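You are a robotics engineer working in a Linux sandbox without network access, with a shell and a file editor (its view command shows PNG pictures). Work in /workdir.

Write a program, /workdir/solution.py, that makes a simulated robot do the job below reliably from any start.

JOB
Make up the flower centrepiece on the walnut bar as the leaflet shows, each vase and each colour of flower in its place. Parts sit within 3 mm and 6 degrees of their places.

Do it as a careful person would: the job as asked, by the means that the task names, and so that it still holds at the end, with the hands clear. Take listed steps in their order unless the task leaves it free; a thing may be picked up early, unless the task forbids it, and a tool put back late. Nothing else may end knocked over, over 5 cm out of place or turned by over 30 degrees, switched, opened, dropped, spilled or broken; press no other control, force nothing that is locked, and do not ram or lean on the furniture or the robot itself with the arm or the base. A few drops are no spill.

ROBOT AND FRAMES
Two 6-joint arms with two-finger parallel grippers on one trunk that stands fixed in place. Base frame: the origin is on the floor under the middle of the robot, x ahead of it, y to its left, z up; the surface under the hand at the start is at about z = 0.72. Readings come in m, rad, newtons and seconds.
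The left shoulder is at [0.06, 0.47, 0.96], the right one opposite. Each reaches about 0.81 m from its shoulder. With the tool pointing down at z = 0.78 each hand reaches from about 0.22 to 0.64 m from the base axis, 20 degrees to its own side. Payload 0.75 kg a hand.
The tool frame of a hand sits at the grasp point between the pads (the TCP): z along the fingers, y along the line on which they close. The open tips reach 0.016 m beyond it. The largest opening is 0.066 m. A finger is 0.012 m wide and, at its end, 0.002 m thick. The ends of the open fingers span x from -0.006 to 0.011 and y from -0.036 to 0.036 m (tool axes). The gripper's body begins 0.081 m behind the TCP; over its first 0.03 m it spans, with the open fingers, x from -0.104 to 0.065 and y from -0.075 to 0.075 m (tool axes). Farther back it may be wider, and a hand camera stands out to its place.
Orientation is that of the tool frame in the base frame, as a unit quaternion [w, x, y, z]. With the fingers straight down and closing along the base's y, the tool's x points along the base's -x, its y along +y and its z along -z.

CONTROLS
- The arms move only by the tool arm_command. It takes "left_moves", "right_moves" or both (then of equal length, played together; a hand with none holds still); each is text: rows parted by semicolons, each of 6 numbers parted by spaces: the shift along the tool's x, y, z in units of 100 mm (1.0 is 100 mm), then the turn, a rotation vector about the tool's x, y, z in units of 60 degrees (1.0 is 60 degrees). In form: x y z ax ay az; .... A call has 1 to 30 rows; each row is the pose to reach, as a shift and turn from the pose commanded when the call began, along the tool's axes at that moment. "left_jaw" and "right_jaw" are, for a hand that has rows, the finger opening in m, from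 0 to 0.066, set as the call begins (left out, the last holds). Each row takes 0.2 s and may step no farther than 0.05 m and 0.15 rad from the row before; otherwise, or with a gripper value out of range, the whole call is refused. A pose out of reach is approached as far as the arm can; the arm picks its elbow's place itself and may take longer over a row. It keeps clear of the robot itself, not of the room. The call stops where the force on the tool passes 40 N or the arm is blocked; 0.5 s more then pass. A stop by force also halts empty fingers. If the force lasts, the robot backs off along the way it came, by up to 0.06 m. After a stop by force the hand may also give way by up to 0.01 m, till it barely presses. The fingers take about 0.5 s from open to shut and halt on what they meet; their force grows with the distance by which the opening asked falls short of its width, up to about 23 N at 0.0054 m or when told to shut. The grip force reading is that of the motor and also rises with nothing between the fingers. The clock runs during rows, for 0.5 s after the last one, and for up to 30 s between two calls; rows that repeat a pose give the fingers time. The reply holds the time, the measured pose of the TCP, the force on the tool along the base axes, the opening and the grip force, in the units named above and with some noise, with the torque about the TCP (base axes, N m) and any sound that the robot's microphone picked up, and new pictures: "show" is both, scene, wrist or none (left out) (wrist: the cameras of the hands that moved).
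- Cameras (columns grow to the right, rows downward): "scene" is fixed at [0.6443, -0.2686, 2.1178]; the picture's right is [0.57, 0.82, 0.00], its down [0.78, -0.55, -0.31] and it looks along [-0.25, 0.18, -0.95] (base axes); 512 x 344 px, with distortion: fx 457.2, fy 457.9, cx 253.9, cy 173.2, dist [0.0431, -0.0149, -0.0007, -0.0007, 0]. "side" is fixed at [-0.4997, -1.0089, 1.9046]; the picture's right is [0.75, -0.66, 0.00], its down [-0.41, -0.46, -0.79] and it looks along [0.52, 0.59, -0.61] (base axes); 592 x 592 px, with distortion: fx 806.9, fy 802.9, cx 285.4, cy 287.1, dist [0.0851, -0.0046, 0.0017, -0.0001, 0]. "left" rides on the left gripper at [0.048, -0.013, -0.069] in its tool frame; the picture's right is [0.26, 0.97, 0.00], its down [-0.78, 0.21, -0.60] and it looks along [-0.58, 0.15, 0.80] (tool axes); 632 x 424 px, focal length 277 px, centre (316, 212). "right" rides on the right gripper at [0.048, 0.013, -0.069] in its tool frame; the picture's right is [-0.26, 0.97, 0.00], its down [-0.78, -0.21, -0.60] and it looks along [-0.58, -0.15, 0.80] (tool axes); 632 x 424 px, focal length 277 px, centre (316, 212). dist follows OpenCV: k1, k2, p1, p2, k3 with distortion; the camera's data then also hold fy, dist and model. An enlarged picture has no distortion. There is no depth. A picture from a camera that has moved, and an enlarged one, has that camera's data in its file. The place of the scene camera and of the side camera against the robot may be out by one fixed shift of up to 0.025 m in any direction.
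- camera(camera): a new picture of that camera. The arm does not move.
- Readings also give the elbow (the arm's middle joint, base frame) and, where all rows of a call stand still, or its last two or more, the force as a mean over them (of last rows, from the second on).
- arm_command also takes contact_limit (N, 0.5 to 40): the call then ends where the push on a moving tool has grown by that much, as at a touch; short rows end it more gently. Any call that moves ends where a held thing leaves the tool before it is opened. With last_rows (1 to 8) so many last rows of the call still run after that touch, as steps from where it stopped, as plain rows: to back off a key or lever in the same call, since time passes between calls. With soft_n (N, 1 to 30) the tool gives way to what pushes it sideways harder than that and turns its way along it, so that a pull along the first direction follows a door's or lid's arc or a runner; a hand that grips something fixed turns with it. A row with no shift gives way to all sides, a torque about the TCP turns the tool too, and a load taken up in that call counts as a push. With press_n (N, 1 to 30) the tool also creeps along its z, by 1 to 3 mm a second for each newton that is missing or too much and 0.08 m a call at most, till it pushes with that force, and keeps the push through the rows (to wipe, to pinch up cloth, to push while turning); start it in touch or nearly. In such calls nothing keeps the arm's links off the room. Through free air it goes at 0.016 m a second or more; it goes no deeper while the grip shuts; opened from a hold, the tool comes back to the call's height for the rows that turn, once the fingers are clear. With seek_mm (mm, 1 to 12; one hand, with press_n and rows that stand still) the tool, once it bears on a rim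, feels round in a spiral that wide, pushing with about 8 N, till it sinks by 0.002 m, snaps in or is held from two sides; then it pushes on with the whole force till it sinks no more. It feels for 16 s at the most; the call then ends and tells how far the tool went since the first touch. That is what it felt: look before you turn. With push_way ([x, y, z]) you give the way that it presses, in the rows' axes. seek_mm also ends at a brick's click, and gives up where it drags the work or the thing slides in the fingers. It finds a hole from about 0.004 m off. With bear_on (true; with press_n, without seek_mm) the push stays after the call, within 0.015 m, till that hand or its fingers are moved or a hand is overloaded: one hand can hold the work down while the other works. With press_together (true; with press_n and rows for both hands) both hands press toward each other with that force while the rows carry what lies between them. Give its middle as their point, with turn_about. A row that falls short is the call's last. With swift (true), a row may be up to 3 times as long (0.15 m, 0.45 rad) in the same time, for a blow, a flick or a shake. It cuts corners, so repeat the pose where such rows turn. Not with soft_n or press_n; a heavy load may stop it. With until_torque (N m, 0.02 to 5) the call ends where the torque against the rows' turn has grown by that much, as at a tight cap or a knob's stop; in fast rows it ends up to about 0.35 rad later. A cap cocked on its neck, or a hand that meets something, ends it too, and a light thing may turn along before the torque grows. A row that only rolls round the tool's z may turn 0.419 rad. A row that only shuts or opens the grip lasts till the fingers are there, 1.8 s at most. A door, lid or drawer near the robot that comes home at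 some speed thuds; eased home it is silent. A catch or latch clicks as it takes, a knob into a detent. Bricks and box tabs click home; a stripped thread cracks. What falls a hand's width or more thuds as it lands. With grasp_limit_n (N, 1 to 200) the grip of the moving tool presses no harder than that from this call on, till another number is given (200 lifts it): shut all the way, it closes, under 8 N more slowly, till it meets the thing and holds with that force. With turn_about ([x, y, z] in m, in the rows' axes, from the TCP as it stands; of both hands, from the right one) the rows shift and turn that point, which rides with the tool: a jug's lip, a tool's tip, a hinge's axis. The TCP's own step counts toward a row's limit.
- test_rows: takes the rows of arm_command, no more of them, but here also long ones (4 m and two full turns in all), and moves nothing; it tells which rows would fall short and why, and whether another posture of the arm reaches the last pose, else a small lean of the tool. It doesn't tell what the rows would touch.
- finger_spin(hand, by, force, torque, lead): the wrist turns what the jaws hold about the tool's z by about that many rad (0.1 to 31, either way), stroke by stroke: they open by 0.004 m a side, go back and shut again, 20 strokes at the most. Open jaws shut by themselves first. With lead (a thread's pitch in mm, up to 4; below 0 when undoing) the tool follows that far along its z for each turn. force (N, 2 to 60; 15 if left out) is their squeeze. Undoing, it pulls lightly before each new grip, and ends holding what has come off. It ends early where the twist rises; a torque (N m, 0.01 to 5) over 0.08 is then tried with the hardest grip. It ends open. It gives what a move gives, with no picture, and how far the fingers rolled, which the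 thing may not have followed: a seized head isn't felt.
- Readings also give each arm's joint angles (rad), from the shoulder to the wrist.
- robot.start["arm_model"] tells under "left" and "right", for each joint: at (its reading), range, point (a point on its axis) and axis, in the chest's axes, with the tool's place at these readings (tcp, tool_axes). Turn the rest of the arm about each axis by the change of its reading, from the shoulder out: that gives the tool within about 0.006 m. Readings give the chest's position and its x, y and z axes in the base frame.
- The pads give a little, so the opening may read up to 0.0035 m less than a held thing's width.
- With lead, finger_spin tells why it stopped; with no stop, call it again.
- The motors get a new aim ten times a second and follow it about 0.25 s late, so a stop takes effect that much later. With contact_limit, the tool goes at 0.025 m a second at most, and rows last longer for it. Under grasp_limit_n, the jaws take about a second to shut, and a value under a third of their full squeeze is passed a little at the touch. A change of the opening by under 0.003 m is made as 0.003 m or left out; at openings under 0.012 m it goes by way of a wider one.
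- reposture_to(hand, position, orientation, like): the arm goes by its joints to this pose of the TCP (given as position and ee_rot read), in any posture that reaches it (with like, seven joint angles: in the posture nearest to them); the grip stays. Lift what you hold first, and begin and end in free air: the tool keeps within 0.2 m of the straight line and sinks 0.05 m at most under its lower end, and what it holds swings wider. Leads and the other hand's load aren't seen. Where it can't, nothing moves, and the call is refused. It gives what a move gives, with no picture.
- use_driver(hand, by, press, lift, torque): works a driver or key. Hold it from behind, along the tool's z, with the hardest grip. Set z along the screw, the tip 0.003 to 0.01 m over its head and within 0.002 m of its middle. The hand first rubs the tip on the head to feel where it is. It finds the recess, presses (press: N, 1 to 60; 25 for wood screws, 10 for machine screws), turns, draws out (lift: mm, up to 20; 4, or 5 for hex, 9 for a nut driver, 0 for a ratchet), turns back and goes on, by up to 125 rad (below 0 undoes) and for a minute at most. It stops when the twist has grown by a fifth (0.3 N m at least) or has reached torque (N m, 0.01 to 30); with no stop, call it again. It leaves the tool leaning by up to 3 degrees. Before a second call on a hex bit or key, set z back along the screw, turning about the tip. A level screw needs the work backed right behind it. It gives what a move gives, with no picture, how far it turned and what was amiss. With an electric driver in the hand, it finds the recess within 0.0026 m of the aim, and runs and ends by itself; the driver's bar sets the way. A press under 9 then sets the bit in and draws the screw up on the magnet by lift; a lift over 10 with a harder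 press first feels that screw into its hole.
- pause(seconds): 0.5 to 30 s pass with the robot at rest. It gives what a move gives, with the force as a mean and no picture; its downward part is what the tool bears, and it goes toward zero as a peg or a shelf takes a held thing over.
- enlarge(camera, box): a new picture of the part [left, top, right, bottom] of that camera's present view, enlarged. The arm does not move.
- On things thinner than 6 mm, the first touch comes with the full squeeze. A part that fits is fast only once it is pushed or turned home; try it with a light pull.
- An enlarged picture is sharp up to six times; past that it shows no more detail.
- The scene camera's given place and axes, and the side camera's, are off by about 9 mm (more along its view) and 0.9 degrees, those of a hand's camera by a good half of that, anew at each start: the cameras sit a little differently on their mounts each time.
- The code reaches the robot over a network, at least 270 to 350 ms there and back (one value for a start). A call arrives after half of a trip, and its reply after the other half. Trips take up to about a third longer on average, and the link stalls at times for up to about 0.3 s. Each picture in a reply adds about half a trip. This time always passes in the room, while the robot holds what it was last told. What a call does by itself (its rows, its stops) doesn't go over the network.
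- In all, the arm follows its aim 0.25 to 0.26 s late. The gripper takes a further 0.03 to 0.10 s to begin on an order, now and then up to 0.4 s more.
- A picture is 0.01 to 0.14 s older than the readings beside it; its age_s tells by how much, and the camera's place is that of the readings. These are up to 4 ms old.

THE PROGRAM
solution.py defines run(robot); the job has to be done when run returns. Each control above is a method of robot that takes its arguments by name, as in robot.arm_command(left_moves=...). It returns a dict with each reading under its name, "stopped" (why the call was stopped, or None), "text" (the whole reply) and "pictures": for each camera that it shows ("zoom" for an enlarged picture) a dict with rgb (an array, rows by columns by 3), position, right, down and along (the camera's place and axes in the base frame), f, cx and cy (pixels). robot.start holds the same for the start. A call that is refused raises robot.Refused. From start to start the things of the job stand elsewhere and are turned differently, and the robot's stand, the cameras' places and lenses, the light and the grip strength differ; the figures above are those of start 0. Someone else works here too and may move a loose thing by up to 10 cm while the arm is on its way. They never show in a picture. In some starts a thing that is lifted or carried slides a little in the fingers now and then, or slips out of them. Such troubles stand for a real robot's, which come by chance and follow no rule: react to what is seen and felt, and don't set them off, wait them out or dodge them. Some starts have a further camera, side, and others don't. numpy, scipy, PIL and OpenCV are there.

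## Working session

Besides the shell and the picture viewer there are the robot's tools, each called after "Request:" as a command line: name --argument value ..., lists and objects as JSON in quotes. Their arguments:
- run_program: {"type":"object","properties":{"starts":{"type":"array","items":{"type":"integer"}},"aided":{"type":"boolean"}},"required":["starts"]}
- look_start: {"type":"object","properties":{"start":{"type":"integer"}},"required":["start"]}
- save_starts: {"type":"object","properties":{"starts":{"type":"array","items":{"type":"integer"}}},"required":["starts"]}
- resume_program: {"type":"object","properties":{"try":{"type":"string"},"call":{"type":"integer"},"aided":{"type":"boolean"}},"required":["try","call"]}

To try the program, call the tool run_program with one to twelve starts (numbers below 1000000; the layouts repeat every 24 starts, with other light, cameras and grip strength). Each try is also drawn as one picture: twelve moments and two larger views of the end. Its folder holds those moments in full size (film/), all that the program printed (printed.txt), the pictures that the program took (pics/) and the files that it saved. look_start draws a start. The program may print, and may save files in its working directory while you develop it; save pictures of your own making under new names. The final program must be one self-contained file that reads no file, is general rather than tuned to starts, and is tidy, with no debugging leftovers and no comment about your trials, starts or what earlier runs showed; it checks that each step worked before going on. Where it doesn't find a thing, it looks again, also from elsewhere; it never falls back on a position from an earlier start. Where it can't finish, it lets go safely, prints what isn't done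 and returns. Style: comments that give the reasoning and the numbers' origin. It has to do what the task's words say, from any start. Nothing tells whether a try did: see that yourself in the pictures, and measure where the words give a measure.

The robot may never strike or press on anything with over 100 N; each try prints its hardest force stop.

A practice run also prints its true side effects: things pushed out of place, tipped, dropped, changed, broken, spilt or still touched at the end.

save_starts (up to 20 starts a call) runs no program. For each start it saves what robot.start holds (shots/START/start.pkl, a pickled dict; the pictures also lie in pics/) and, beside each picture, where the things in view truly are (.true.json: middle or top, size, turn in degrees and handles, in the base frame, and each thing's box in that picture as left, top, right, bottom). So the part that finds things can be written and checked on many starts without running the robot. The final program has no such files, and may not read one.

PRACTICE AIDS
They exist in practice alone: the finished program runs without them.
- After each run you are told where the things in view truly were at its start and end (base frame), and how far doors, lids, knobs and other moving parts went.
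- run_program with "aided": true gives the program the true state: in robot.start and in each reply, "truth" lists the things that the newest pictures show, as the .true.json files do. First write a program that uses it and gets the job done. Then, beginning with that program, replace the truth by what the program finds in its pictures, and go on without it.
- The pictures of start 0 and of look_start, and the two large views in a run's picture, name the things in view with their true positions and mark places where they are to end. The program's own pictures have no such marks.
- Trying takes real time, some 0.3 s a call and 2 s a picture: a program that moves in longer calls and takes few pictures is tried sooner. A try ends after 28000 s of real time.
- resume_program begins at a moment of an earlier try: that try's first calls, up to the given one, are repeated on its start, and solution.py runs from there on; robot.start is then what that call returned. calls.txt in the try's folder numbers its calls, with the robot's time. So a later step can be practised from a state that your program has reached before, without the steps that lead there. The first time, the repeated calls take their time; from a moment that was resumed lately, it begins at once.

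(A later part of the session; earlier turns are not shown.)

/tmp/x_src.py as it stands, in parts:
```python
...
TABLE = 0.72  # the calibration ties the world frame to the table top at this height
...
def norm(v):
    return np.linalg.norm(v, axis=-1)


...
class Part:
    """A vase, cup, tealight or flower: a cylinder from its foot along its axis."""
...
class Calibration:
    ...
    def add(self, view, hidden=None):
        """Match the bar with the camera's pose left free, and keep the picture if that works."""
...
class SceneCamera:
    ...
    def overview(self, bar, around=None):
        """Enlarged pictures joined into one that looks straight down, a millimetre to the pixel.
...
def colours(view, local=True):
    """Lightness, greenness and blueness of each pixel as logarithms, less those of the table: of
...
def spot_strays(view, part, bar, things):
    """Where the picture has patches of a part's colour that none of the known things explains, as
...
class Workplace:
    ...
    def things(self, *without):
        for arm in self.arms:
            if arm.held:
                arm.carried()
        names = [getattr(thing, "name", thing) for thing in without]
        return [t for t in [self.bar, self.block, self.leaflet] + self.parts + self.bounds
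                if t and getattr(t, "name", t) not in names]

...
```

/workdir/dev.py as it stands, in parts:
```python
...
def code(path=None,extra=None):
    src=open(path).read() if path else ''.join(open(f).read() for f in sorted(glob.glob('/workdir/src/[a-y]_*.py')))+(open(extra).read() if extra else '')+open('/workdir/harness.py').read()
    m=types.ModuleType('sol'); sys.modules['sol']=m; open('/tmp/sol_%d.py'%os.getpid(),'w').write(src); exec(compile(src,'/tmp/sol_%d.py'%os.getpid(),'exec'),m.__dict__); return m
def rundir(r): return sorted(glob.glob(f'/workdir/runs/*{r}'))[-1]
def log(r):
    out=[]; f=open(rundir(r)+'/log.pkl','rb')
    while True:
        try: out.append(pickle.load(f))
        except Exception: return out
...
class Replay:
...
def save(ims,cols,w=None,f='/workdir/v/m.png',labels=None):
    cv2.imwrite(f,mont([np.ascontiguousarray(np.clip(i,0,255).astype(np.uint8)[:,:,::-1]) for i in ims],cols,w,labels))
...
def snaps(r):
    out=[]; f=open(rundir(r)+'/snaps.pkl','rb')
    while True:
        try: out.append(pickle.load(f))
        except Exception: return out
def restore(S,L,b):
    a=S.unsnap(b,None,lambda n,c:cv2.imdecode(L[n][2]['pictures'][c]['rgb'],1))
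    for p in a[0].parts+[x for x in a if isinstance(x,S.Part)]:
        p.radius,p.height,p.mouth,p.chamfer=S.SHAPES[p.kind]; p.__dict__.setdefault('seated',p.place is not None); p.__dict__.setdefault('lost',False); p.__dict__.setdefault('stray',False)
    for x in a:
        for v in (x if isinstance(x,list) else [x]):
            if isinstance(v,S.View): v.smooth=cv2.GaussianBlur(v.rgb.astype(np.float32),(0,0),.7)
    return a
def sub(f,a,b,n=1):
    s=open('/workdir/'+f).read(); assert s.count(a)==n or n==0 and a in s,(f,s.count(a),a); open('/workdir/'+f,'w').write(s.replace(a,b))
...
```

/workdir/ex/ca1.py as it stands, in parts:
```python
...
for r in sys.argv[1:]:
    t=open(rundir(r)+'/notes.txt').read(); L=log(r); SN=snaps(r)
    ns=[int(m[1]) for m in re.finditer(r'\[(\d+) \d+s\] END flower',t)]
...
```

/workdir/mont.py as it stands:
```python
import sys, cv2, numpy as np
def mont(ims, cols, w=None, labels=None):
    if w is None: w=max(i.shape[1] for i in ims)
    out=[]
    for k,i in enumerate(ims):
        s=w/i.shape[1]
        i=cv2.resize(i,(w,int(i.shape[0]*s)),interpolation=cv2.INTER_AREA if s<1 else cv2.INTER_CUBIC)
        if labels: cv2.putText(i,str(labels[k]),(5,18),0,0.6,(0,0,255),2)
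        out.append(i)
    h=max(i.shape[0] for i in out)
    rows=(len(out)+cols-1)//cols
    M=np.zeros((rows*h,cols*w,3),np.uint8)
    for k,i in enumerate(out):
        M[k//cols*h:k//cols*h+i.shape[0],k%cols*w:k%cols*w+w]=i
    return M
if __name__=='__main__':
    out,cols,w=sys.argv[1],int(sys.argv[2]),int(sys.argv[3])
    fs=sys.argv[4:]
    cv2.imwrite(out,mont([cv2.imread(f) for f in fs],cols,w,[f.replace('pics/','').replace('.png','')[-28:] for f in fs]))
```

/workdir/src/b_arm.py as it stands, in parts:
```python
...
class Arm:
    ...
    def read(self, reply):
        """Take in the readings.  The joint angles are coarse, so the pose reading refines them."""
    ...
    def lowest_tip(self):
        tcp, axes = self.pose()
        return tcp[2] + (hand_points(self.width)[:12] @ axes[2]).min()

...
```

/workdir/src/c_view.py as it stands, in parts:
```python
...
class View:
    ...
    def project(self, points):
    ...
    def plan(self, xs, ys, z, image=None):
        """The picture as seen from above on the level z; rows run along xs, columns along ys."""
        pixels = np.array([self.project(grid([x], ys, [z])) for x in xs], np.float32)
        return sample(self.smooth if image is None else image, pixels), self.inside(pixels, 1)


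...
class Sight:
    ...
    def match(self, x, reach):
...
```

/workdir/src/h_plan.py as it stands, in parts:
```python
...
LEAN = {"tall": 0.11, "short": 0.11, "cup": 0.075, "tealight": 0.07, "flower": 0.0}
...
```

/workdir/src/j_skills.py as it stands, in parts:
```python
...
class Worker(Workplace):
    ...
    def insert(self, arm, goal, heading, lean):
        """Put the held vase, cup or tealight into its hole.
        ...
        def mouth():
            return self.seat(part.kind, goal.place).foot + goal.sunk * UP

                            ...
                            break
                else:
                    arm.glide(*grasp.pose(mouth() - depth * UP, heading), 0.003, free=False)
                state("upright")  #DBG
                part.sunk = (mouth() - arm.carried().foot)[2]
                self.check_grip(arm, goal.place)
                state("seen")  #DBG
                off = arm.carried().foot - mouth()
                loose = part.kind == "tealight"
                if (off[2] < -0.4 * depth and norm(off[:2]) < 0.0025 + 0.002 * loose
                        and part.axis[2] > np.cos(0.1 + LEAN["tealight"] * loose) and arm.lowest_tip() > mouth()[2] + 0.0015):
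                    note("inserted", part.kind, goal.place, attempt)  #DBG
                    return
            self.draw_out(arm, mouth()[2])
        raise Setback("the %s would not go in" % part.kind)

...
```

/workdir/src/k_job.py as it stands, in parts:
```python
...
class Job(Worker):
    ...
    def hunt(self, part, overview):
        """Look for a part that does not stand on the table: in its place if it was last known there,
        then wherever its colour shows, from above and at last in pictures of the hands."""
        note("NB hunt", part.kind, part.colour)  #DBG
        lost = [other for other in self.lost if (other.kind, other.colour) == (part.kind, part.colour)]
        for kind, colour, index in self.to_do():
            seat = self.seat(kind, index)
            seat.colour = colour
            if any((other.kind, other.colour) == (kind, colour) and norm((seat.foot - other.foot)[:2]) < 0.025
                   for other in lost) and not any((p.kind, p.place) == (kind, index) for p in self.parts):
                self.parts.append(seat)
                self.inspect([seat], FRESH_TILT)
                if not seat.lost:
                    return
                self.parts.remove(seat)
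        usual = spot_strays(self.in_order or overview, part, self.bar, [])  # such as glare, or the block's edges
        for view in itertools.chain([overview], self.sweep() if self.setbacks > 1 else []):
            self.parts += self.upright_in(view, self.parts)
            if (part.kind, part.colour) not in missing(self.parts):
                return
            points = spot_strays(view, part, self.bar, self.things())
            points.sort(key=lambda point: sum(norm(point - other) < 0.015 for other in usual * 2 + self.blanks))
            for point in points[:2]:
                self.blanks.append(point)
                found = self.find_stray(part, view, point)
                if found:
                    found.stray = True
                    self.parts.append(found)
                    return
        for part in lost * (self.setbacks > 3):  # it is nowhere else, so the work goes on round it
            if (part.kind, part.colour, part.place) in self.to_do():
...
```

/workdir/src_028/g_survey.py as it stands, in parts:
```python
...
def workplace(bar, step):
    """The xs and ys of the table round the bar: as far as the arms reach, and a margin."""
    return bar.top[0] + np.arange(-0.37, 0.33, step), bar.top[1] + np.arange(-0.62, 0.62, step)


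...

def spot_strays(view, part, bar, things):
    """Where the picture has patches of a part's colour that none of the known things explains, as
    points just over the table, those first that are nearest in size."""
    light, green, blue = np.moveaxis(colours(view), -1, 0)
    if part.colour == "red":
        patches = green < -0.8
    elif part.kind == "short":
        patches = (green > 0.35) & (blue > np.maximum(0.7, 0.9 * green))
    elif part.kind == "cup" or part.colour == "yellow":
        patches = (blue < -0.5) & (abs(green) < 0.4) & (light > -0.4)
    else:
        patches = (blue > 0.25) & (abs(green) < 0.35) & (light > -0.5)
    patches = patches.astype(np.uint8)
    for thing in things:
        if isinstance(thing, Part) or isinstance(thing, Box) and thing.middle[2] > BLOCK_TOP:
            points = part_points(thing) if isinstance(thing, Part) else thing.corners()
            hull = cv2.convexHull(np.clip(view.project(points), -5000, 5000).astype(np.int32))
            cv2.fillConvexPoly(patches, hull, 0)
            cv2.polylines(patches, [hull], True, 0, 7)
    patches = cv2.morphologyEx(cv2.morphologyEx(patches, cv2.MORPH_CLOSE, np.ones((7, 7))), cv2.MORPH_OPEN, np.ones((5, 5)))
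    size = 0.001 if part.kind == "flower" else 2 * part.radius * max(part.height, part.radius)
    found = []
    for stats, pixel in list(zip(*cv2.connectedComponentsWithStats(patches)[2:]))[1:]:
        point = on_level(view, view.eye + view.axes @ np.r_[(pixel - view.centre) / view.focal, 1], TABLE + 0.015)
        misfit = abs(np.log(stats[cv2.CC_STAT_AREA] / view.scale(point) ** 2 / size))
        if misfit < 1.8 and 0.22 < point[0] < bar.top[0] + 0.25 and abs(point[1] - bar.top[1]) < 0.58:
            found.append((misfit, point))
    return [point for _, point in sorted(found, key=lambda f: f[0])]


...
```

```bash
cd /workdir && python3 - <<'E'
from dev import sub
sub('src/j_skills.py','''                loose = part.kind == "tealight"
                if (off[2] < -0.4 * depth and norm(off[:2]) < 0.0025 + 0.002 * loose
                        and part.axis[2] > np.cos(0.1 + LEAN["tealight"] * loose) and arm.lowest_tip() > mouth()[2] + 0.0015):
''','''                most_off, most_tilt, least_tip = (0.0045, 0.17, 0.0015) if part.kind == "tealight" else (0.0025, 0.1, -0.01)
                if (off[2] < -0.4 * depth and norm(off[:2]) < most_off and part.axis[2] > np.cos(most_tilt)
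                        and arm.lowest_tip() - mouth()[2] > least_tip):
''')
E
cat > ex/ho1.py <<'E'
# rebuild the overview that ended at call n; show colour patches for a part
import sys,re; sys.path.insert(0,'/workdir')
from dev import *
S=code(); S.note=lambda *a:None; ims=[]; lab=[]
kind,colour=(os.environ.get('P','flower,white').split(',')+[None])[:2]
for a in sys.argv[1:]:
    r,n=a.split(':'); n=int(n); L=log(r); SN=snaps(r)
    job=restore(S,L,[s for s in SN if s[0]<=n and s[1]=='advance'][-1][2])[0]
    m=max(i for i in range(n+1) if L[i][0]=='camera'); R=Replay(L,S); R.i=m-1; job.camera.robot=R
    v=job.camera.overview(job.bar,None); job.parts=[p for p in job.parts if p.place is not None]
    for arm in job.arms: arm.held=None
    pts=S.spot_strays(v,S.Part(kind,S.UP,colour=colour),job.bar,job.things()); print(a,np.round(pts,3).tolist())
    c=S.colours(v); im=np.clip(v.rgb,0,255).astype(np.uint8).copy()
    for i,p in enumerate(pts): cv2.circle(im,tuple(v.project(p).astype(int)),25,(255,0,255),1); cv2.putText(im,str(i),tuple(v.project(p).astype(int)+22),0,.6,(255,0,255),2)
    if os.environ.get('AT'):
        x,y=v.project(np.array(eval(os.environ['AT']))).astype(int); w=lambda i:cv2.resize(i[y-45:y+45,x-45:x+45],None,fx=4,fy=4,interpolation=0)
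        ims+=[w(im),w(np.dstack([128+150*c[...,0]]*3)),w(np.dstack([128+150*c[...,1]]*3)),w(np.dstack([128+150*c[...,2]]*3))]; lab+=[a[-4:],'light','green','blue']
    else: ims.append(im); lab.append(a)
save(ims,4 if os.environ.get('AT') else 1,labels=lab)
E
AT="[.318,-.066,.74]" python3 ex/ho1.py 028_start54:1552 028_start54:1570 028_start54:1597
```

```text
028_start54:1552 []
028_start54:1570 []
028_start54:1597 []
```

View /workdir/v/m.png

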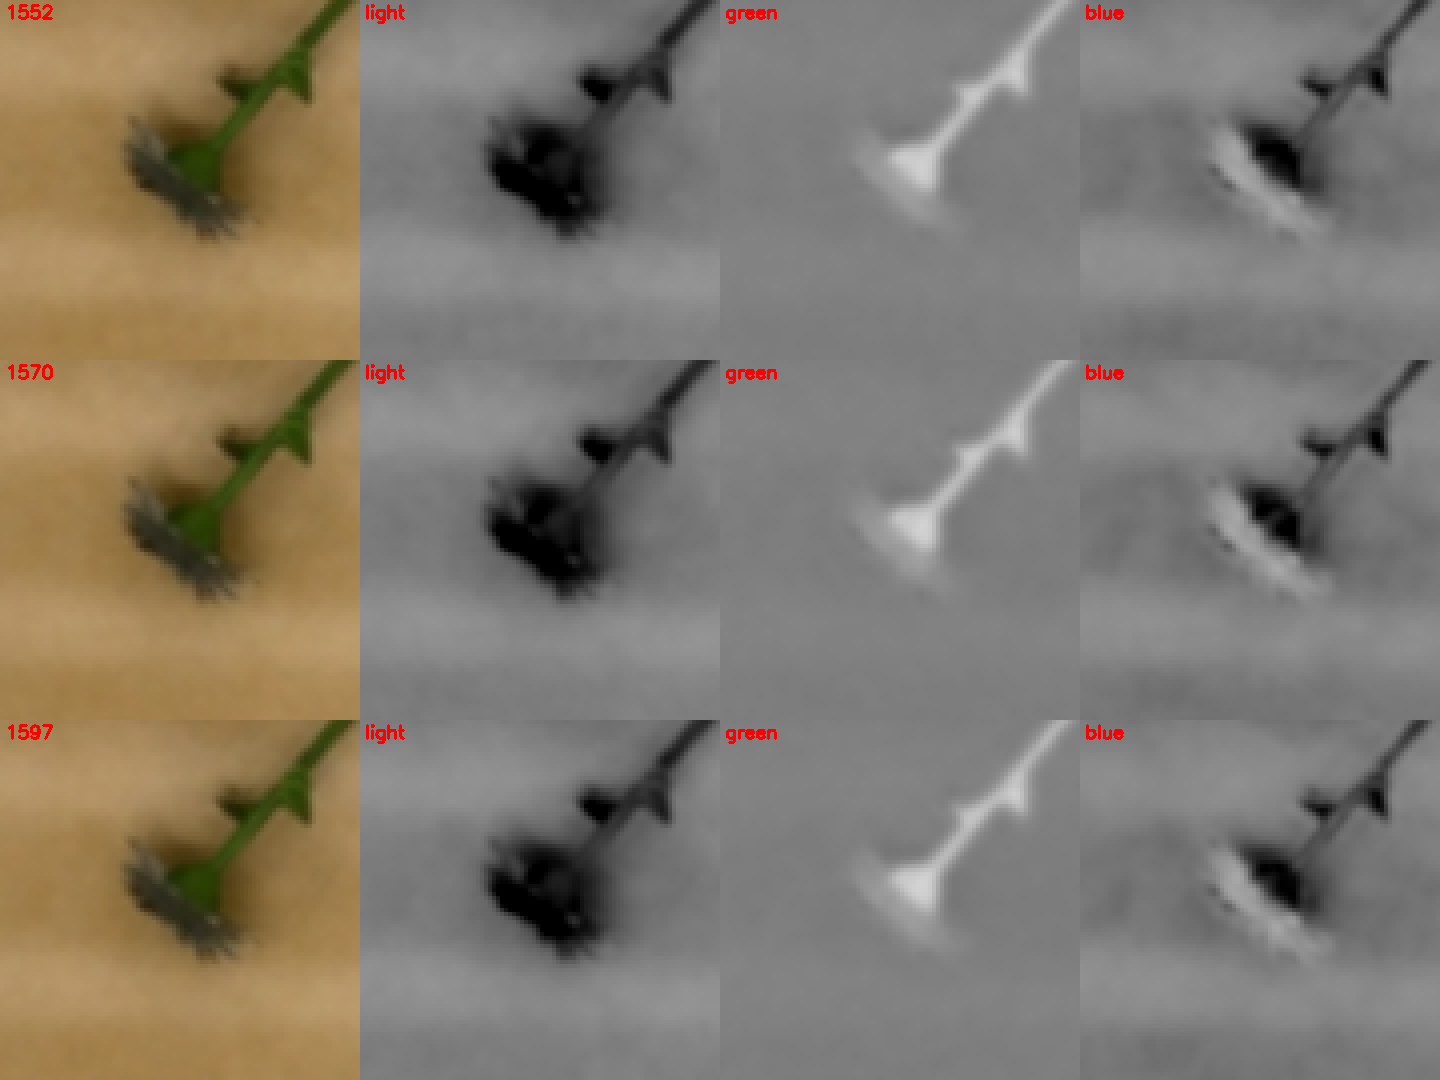

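```bash
cd /workdir && python3 - <<'E'
from dev import sub
s=open('src/g_survey.py').read()
a=s.index('def spot_strays'); b=s.index('    for thing in things:\n        if isinstance(thing, Part) or')
s=s[:a]+'''def coloured_like(view, part):
    """The pixels that have a part's colour."""
    light, green, blue = np.moveaxis(colours(view), -1, 0)
    if part.colour == "red":
        return green < -0.8
    if part.kind == "short":
        return (green > 0.35) & (blue > np.maximum(0.7, 0.9 * green))
    if part.kind == "cup" or part.colour == "yellow":
        return (blue < -0.5) & (abs(green) < 0.4) & (light > -0.4)
    return (blue > 0.25) & (abs(green) < 0.35) & (light > -0.5)


def turned_up(view, before, bar):
    """The pixels of a view from above that show something other than table, and did not before."""
    now, then = colours(view), before.plan(*workplace(bar, 0.001), TABLE, colours(before))[0]
    weights = np.array([0.6, 2.0, 1.0], np.float32)  # shadows change the lightness, and little else
    return (norm(cv2.GaussianBlur(now - then, (0, 0), 2.0) * weights) > 0.27) & (norm(now * weights) > 0.25)


def spot_strays(view, patches, part, bar, things):
    """The patches of a picture that none of the known things explains, as points just over the
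    table, those first that are nearest to a part in size."""
    patches = patches.astype(np.uint8)
'''+s[b:]
open('src/g_survey.py','w').write(s)
sub('src/k_job.py','''        usual = spot_strays(self.in_order or overview, part, self.bar, [])  # such as glare, or the block's edges
''','')
sub('src/k_job.py','''            points = spot_strays(view, part, self.bar, self.things())
            points.sort(key=lambda point: sum(norm(point - other) < 0.015 for other in usual * 2 + self.blanks))
''','''            masks = [turned_up(view, self.in_order, self.bar)] if self.in_order and view is overview else []
            points = [point for mask in masks + [coloured_like(view, part)]
                      for point in spot_strays(view, mask, part, self.bar, self.things())]
            points.sort(key=lambda point: sum(norm(point - other) < 0.015 for other in self.blanks))
''')
sub('src/k_job.py','''        then wherever its colour shows, from above and at last in pictures of the hands."""''','''        then wherever something new or its colour shows, from above and at last to the hands."""''')
E
cat > ex/ho1.py <<'E'
# rebuild the overview at each first hunt; show change patches (magenta) and colour patches (cyan)
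import sys,re; sys.path.insert(0,'/workdir')
from dev import *
S=code(); S.note=lambda *a:None; ims=[]; lab=[]
for r in sys.argv[1:]:
  L=log(r); SN=snaps(r); t=open(rundir(r)+'/notes.txt').read(); good=0; seen=set()
  for l in t.splitlines():
    m=re.match(r'\[(\d+) \d+s\] survey \w+ (\d+)',l)
    if m and int(m[2])==20: good=int(m[1])
    m=re.match(r'\[(\d+) \d+s\] NB hunt (\w+) (\w+)',l)
    if not m or good in seen: continue
    seen.add(good); n=int(m[1]); part=S.Part(m[2],S.UP,colour=None if m[3]=='None' else m[3])
    nxt=[s for s in SN if s[0]>=n and s[1] in('advance','stray','align')]
    if not nxt: continue
    job=restore(S,L,nxt[0][2])[0]; job.parts=[p for p in job.parts if not p.stray and not p.lost]
    for arm in job.arms: arm.held=None
    def ov(n,around):
        m=max(i for i in range(n+1) if L[i][0]=='camera'); R=Replay(L,S); R.i=m-1; job.camera.robot=R
        return job.camera.overview(job.bar,around)
    try: v=ov(n,None); before=ov(good,[np.array([5,5,.72])])
    except Halt: continue
    mask=S.turned_up(v,before,job.bar)
    A=S.spot_strays(v,mask,part,job.bar,job.things()); B=S.spot_strays(v,S.coloured_like(v,part),part,job.bar,job.things())
    print(r,n,m[2],m[3],np.round(A,3)[:,:2].tolist() if A else [],len(B))
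    im=np.clip(v.rgb,0,255).astype(np.uint8).copy(); cv2.drawContours(im,cv2.findContours(mask.astype(np.uint8),1,2)[0],-1,(0,0,255),1)
    for pts,c,rad in ((A,(255,0,255),30),(B,(0,255,255),22)):
        for i,p in enumerate(pts): cv2.circle(im,tuple(v.project(p).astype(int)),rad,c,2); cv2.putText(im,str(i),tuple(v.project(p).astype(int)+[rad,-rad*(rad>25)+20]),0,1,c,2)
    ims.append(im[40:620,60:1180]); lab.append('%s %d %s'%(r[-7:],n,m[2]))
save(ims[:10],2,760,labels=lab[:10])
E
ls runs | grep 026; python3 ex/ho1.py 028_start54 028_start52 028_start53 027_start63 027_start43 $(ls runs | grep 026)
```

```text
026_start22
026_start25
026_start38
026_start39
026_start41
026_start46
028_start54 1552 flower white [[0.309, -0.058], [0.562, -0.055], [0.416, 0.034], [0.404, 0.136], [0.428, -0.062], [0.556, -0.156]] 0
028_start53 748 tealight None [[0.335, -0.256], [0.301, -0.396], [0.526, -0.303], [0.405, -0.017], [0.421, -0.389], [0.386, -0.279]] 1
027_start63 303 short None [[0.233, 0.054], [0.467, 0.38], [0.441, 0.032], [0.23, -0.137], [0.242, -0.044]] 3
027_start63 1145 flower white [[0.595, 0.291], [0.233, 0.057], [0.241, -0.037], [0.442, 0.034], [0.228, -0.138], [0.557, 0.091], [0.243, 0.135]] 1
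027_start43 1098 flower red [[0.588, -0.167], [0.556, -0.146], [0.338, -0.353], [0.43, -0.374], [0.397, -0.03]] 1
026_start22 123 short None [[0.589, 0.077], [0.23, -0.091], [0.513, -0.106]] 3
026_start25 100 short None [[0.57, 0.042], [0.558, -0.373], [0.481, -0.442]] 5
026_start38 100 short None [[0.389, 0.094], [0.262, -0.279], [0.294, -0.338], [0.463, -0.295], [0.386, -0.276], [0.462, -0.366]] 1
026_start39 101 short None [[0.483, 0.146], [0.437, -0.352], [0.476, 0.04], [0.516, -0.084], [0.613, -0.361], [0.541, 0.126], [0.518, -0.307], [0.547, 0.179], [0.522, -0.03], [0.535, 0.074]] 5
026_start41 101 short None [[0.492, -0.147], [0.51, 0.249], [0.481, -0.037], [0.527, 0.116], [0.239, -0.609]] 3
026_start46 121 short None [[0.501, 0.049], [0.533, -0.087], [0.547, -0.416], [0.559, -0.491], [0.619, -0.477], [0.348, -0.045]] 4
026_start46 200 flower white [[0.619, -0.475], [0.791, -0.355], [0.533, -0.087], [0.346, -0.073], [0.349, -0.018], [0.679, -0.463]] 4
```

View /workdir/v/m.png

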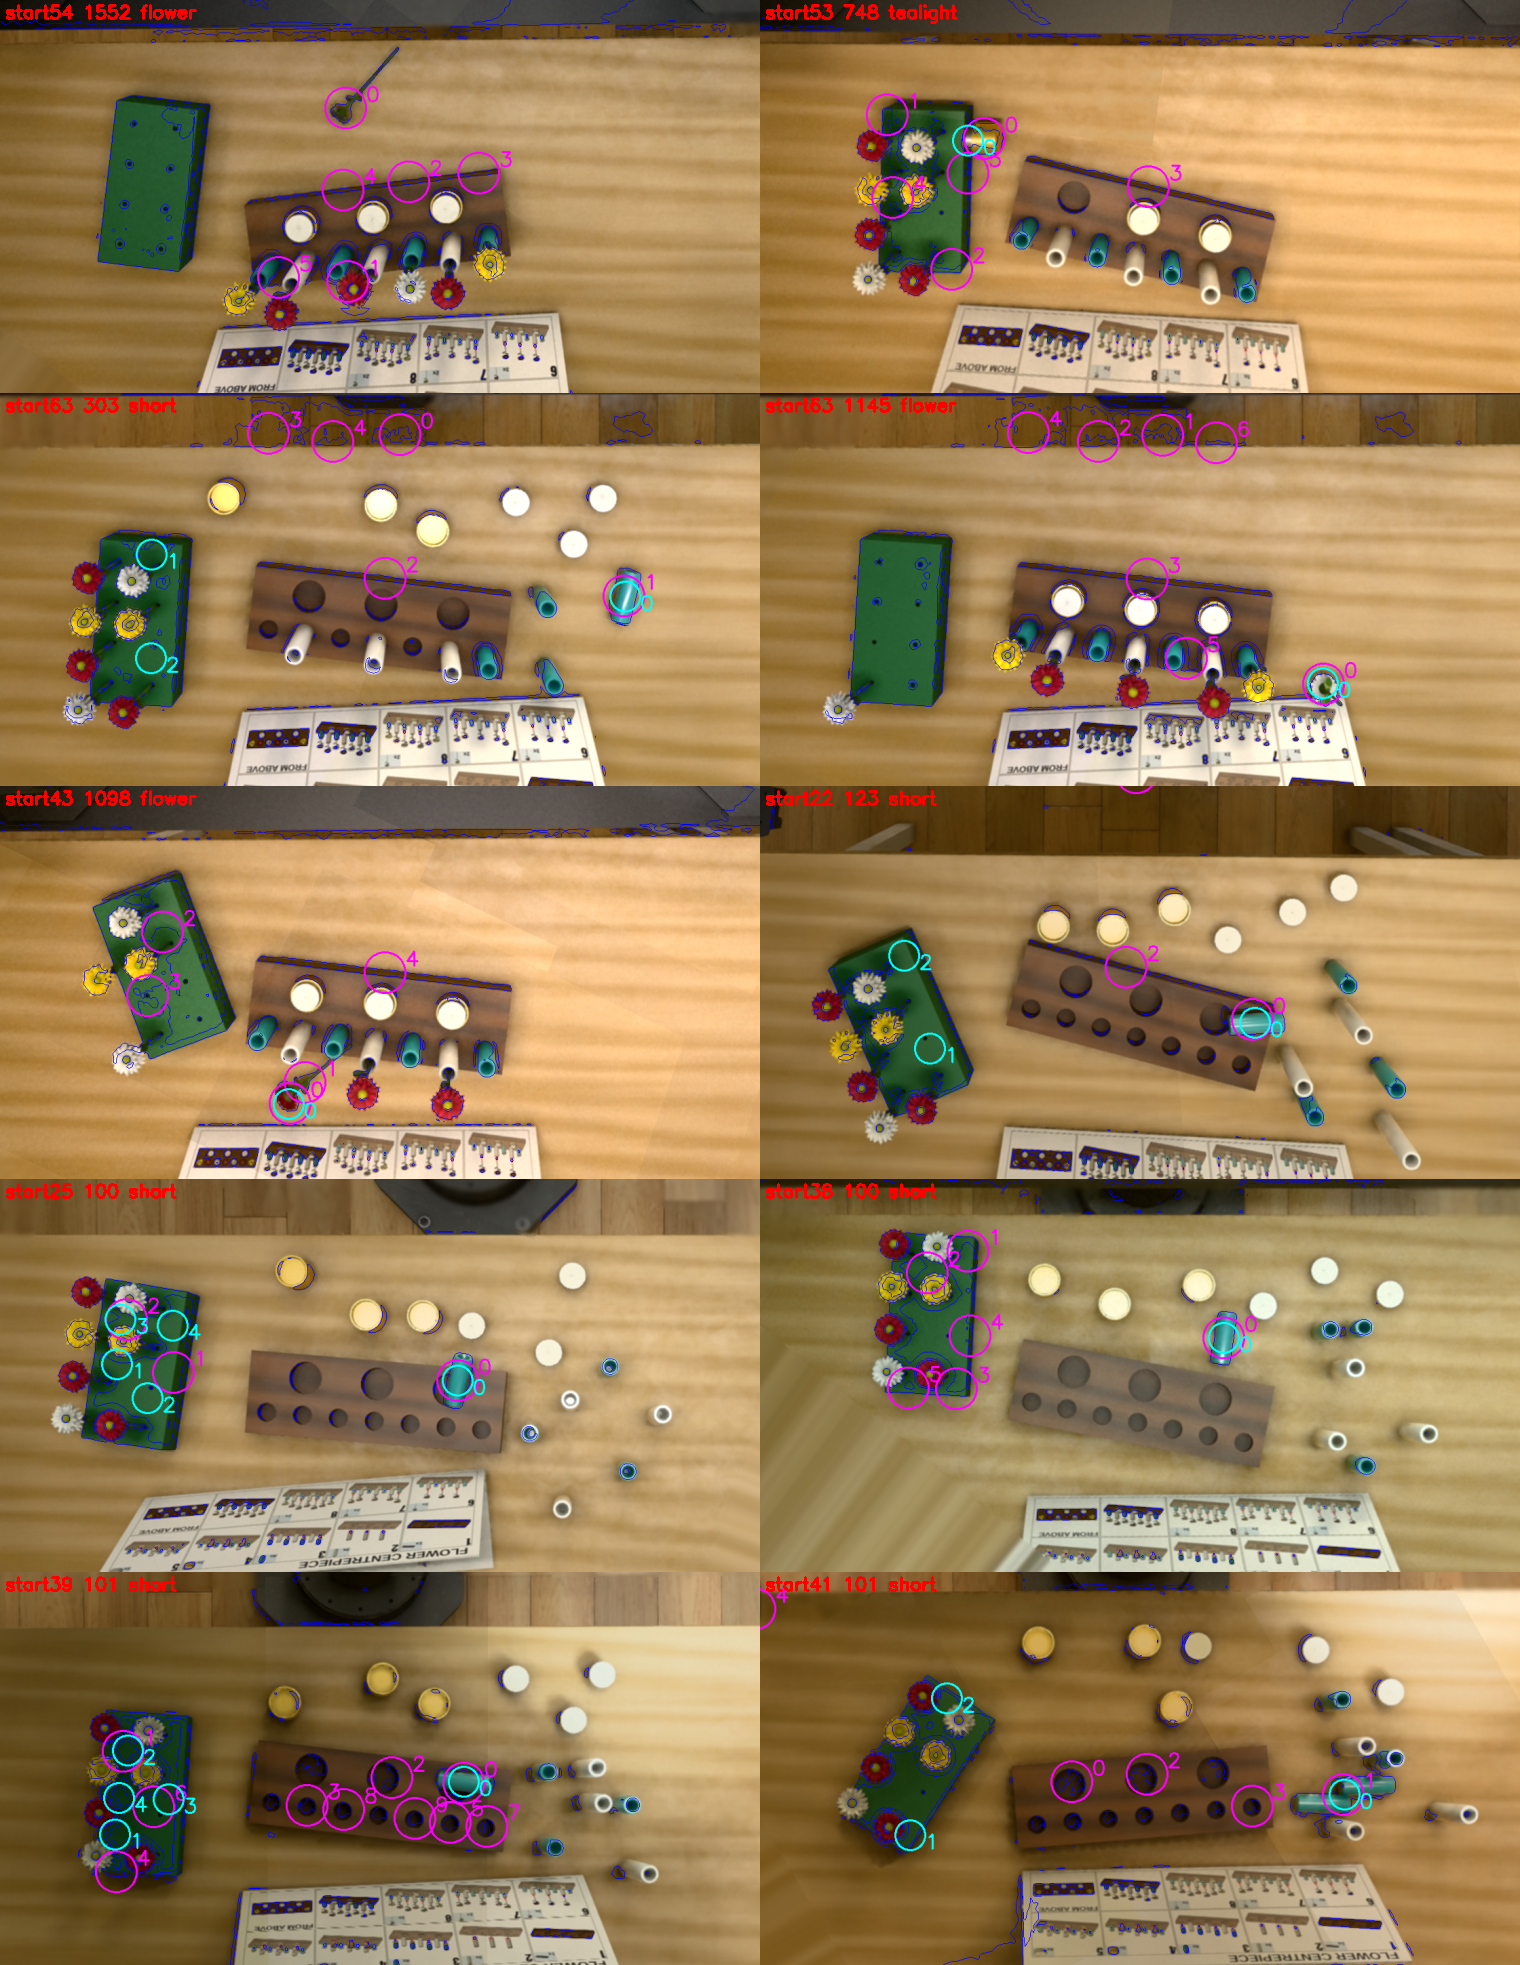

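```bash
cd /workdir && wc -l src/*
```

```text
    88 src/a_head.py
   280 src/b_arm.py
   223 src/c_view.py
   110 src/d_things.py
   210 src/e_parts.py
    98 src/f_calib.py
   237 src/g_survey.py
   155 src/h_plan.py
   209 src/i_table.py
   426 src/j_skills.py
   497 src/k_job.py
  2533 total
```

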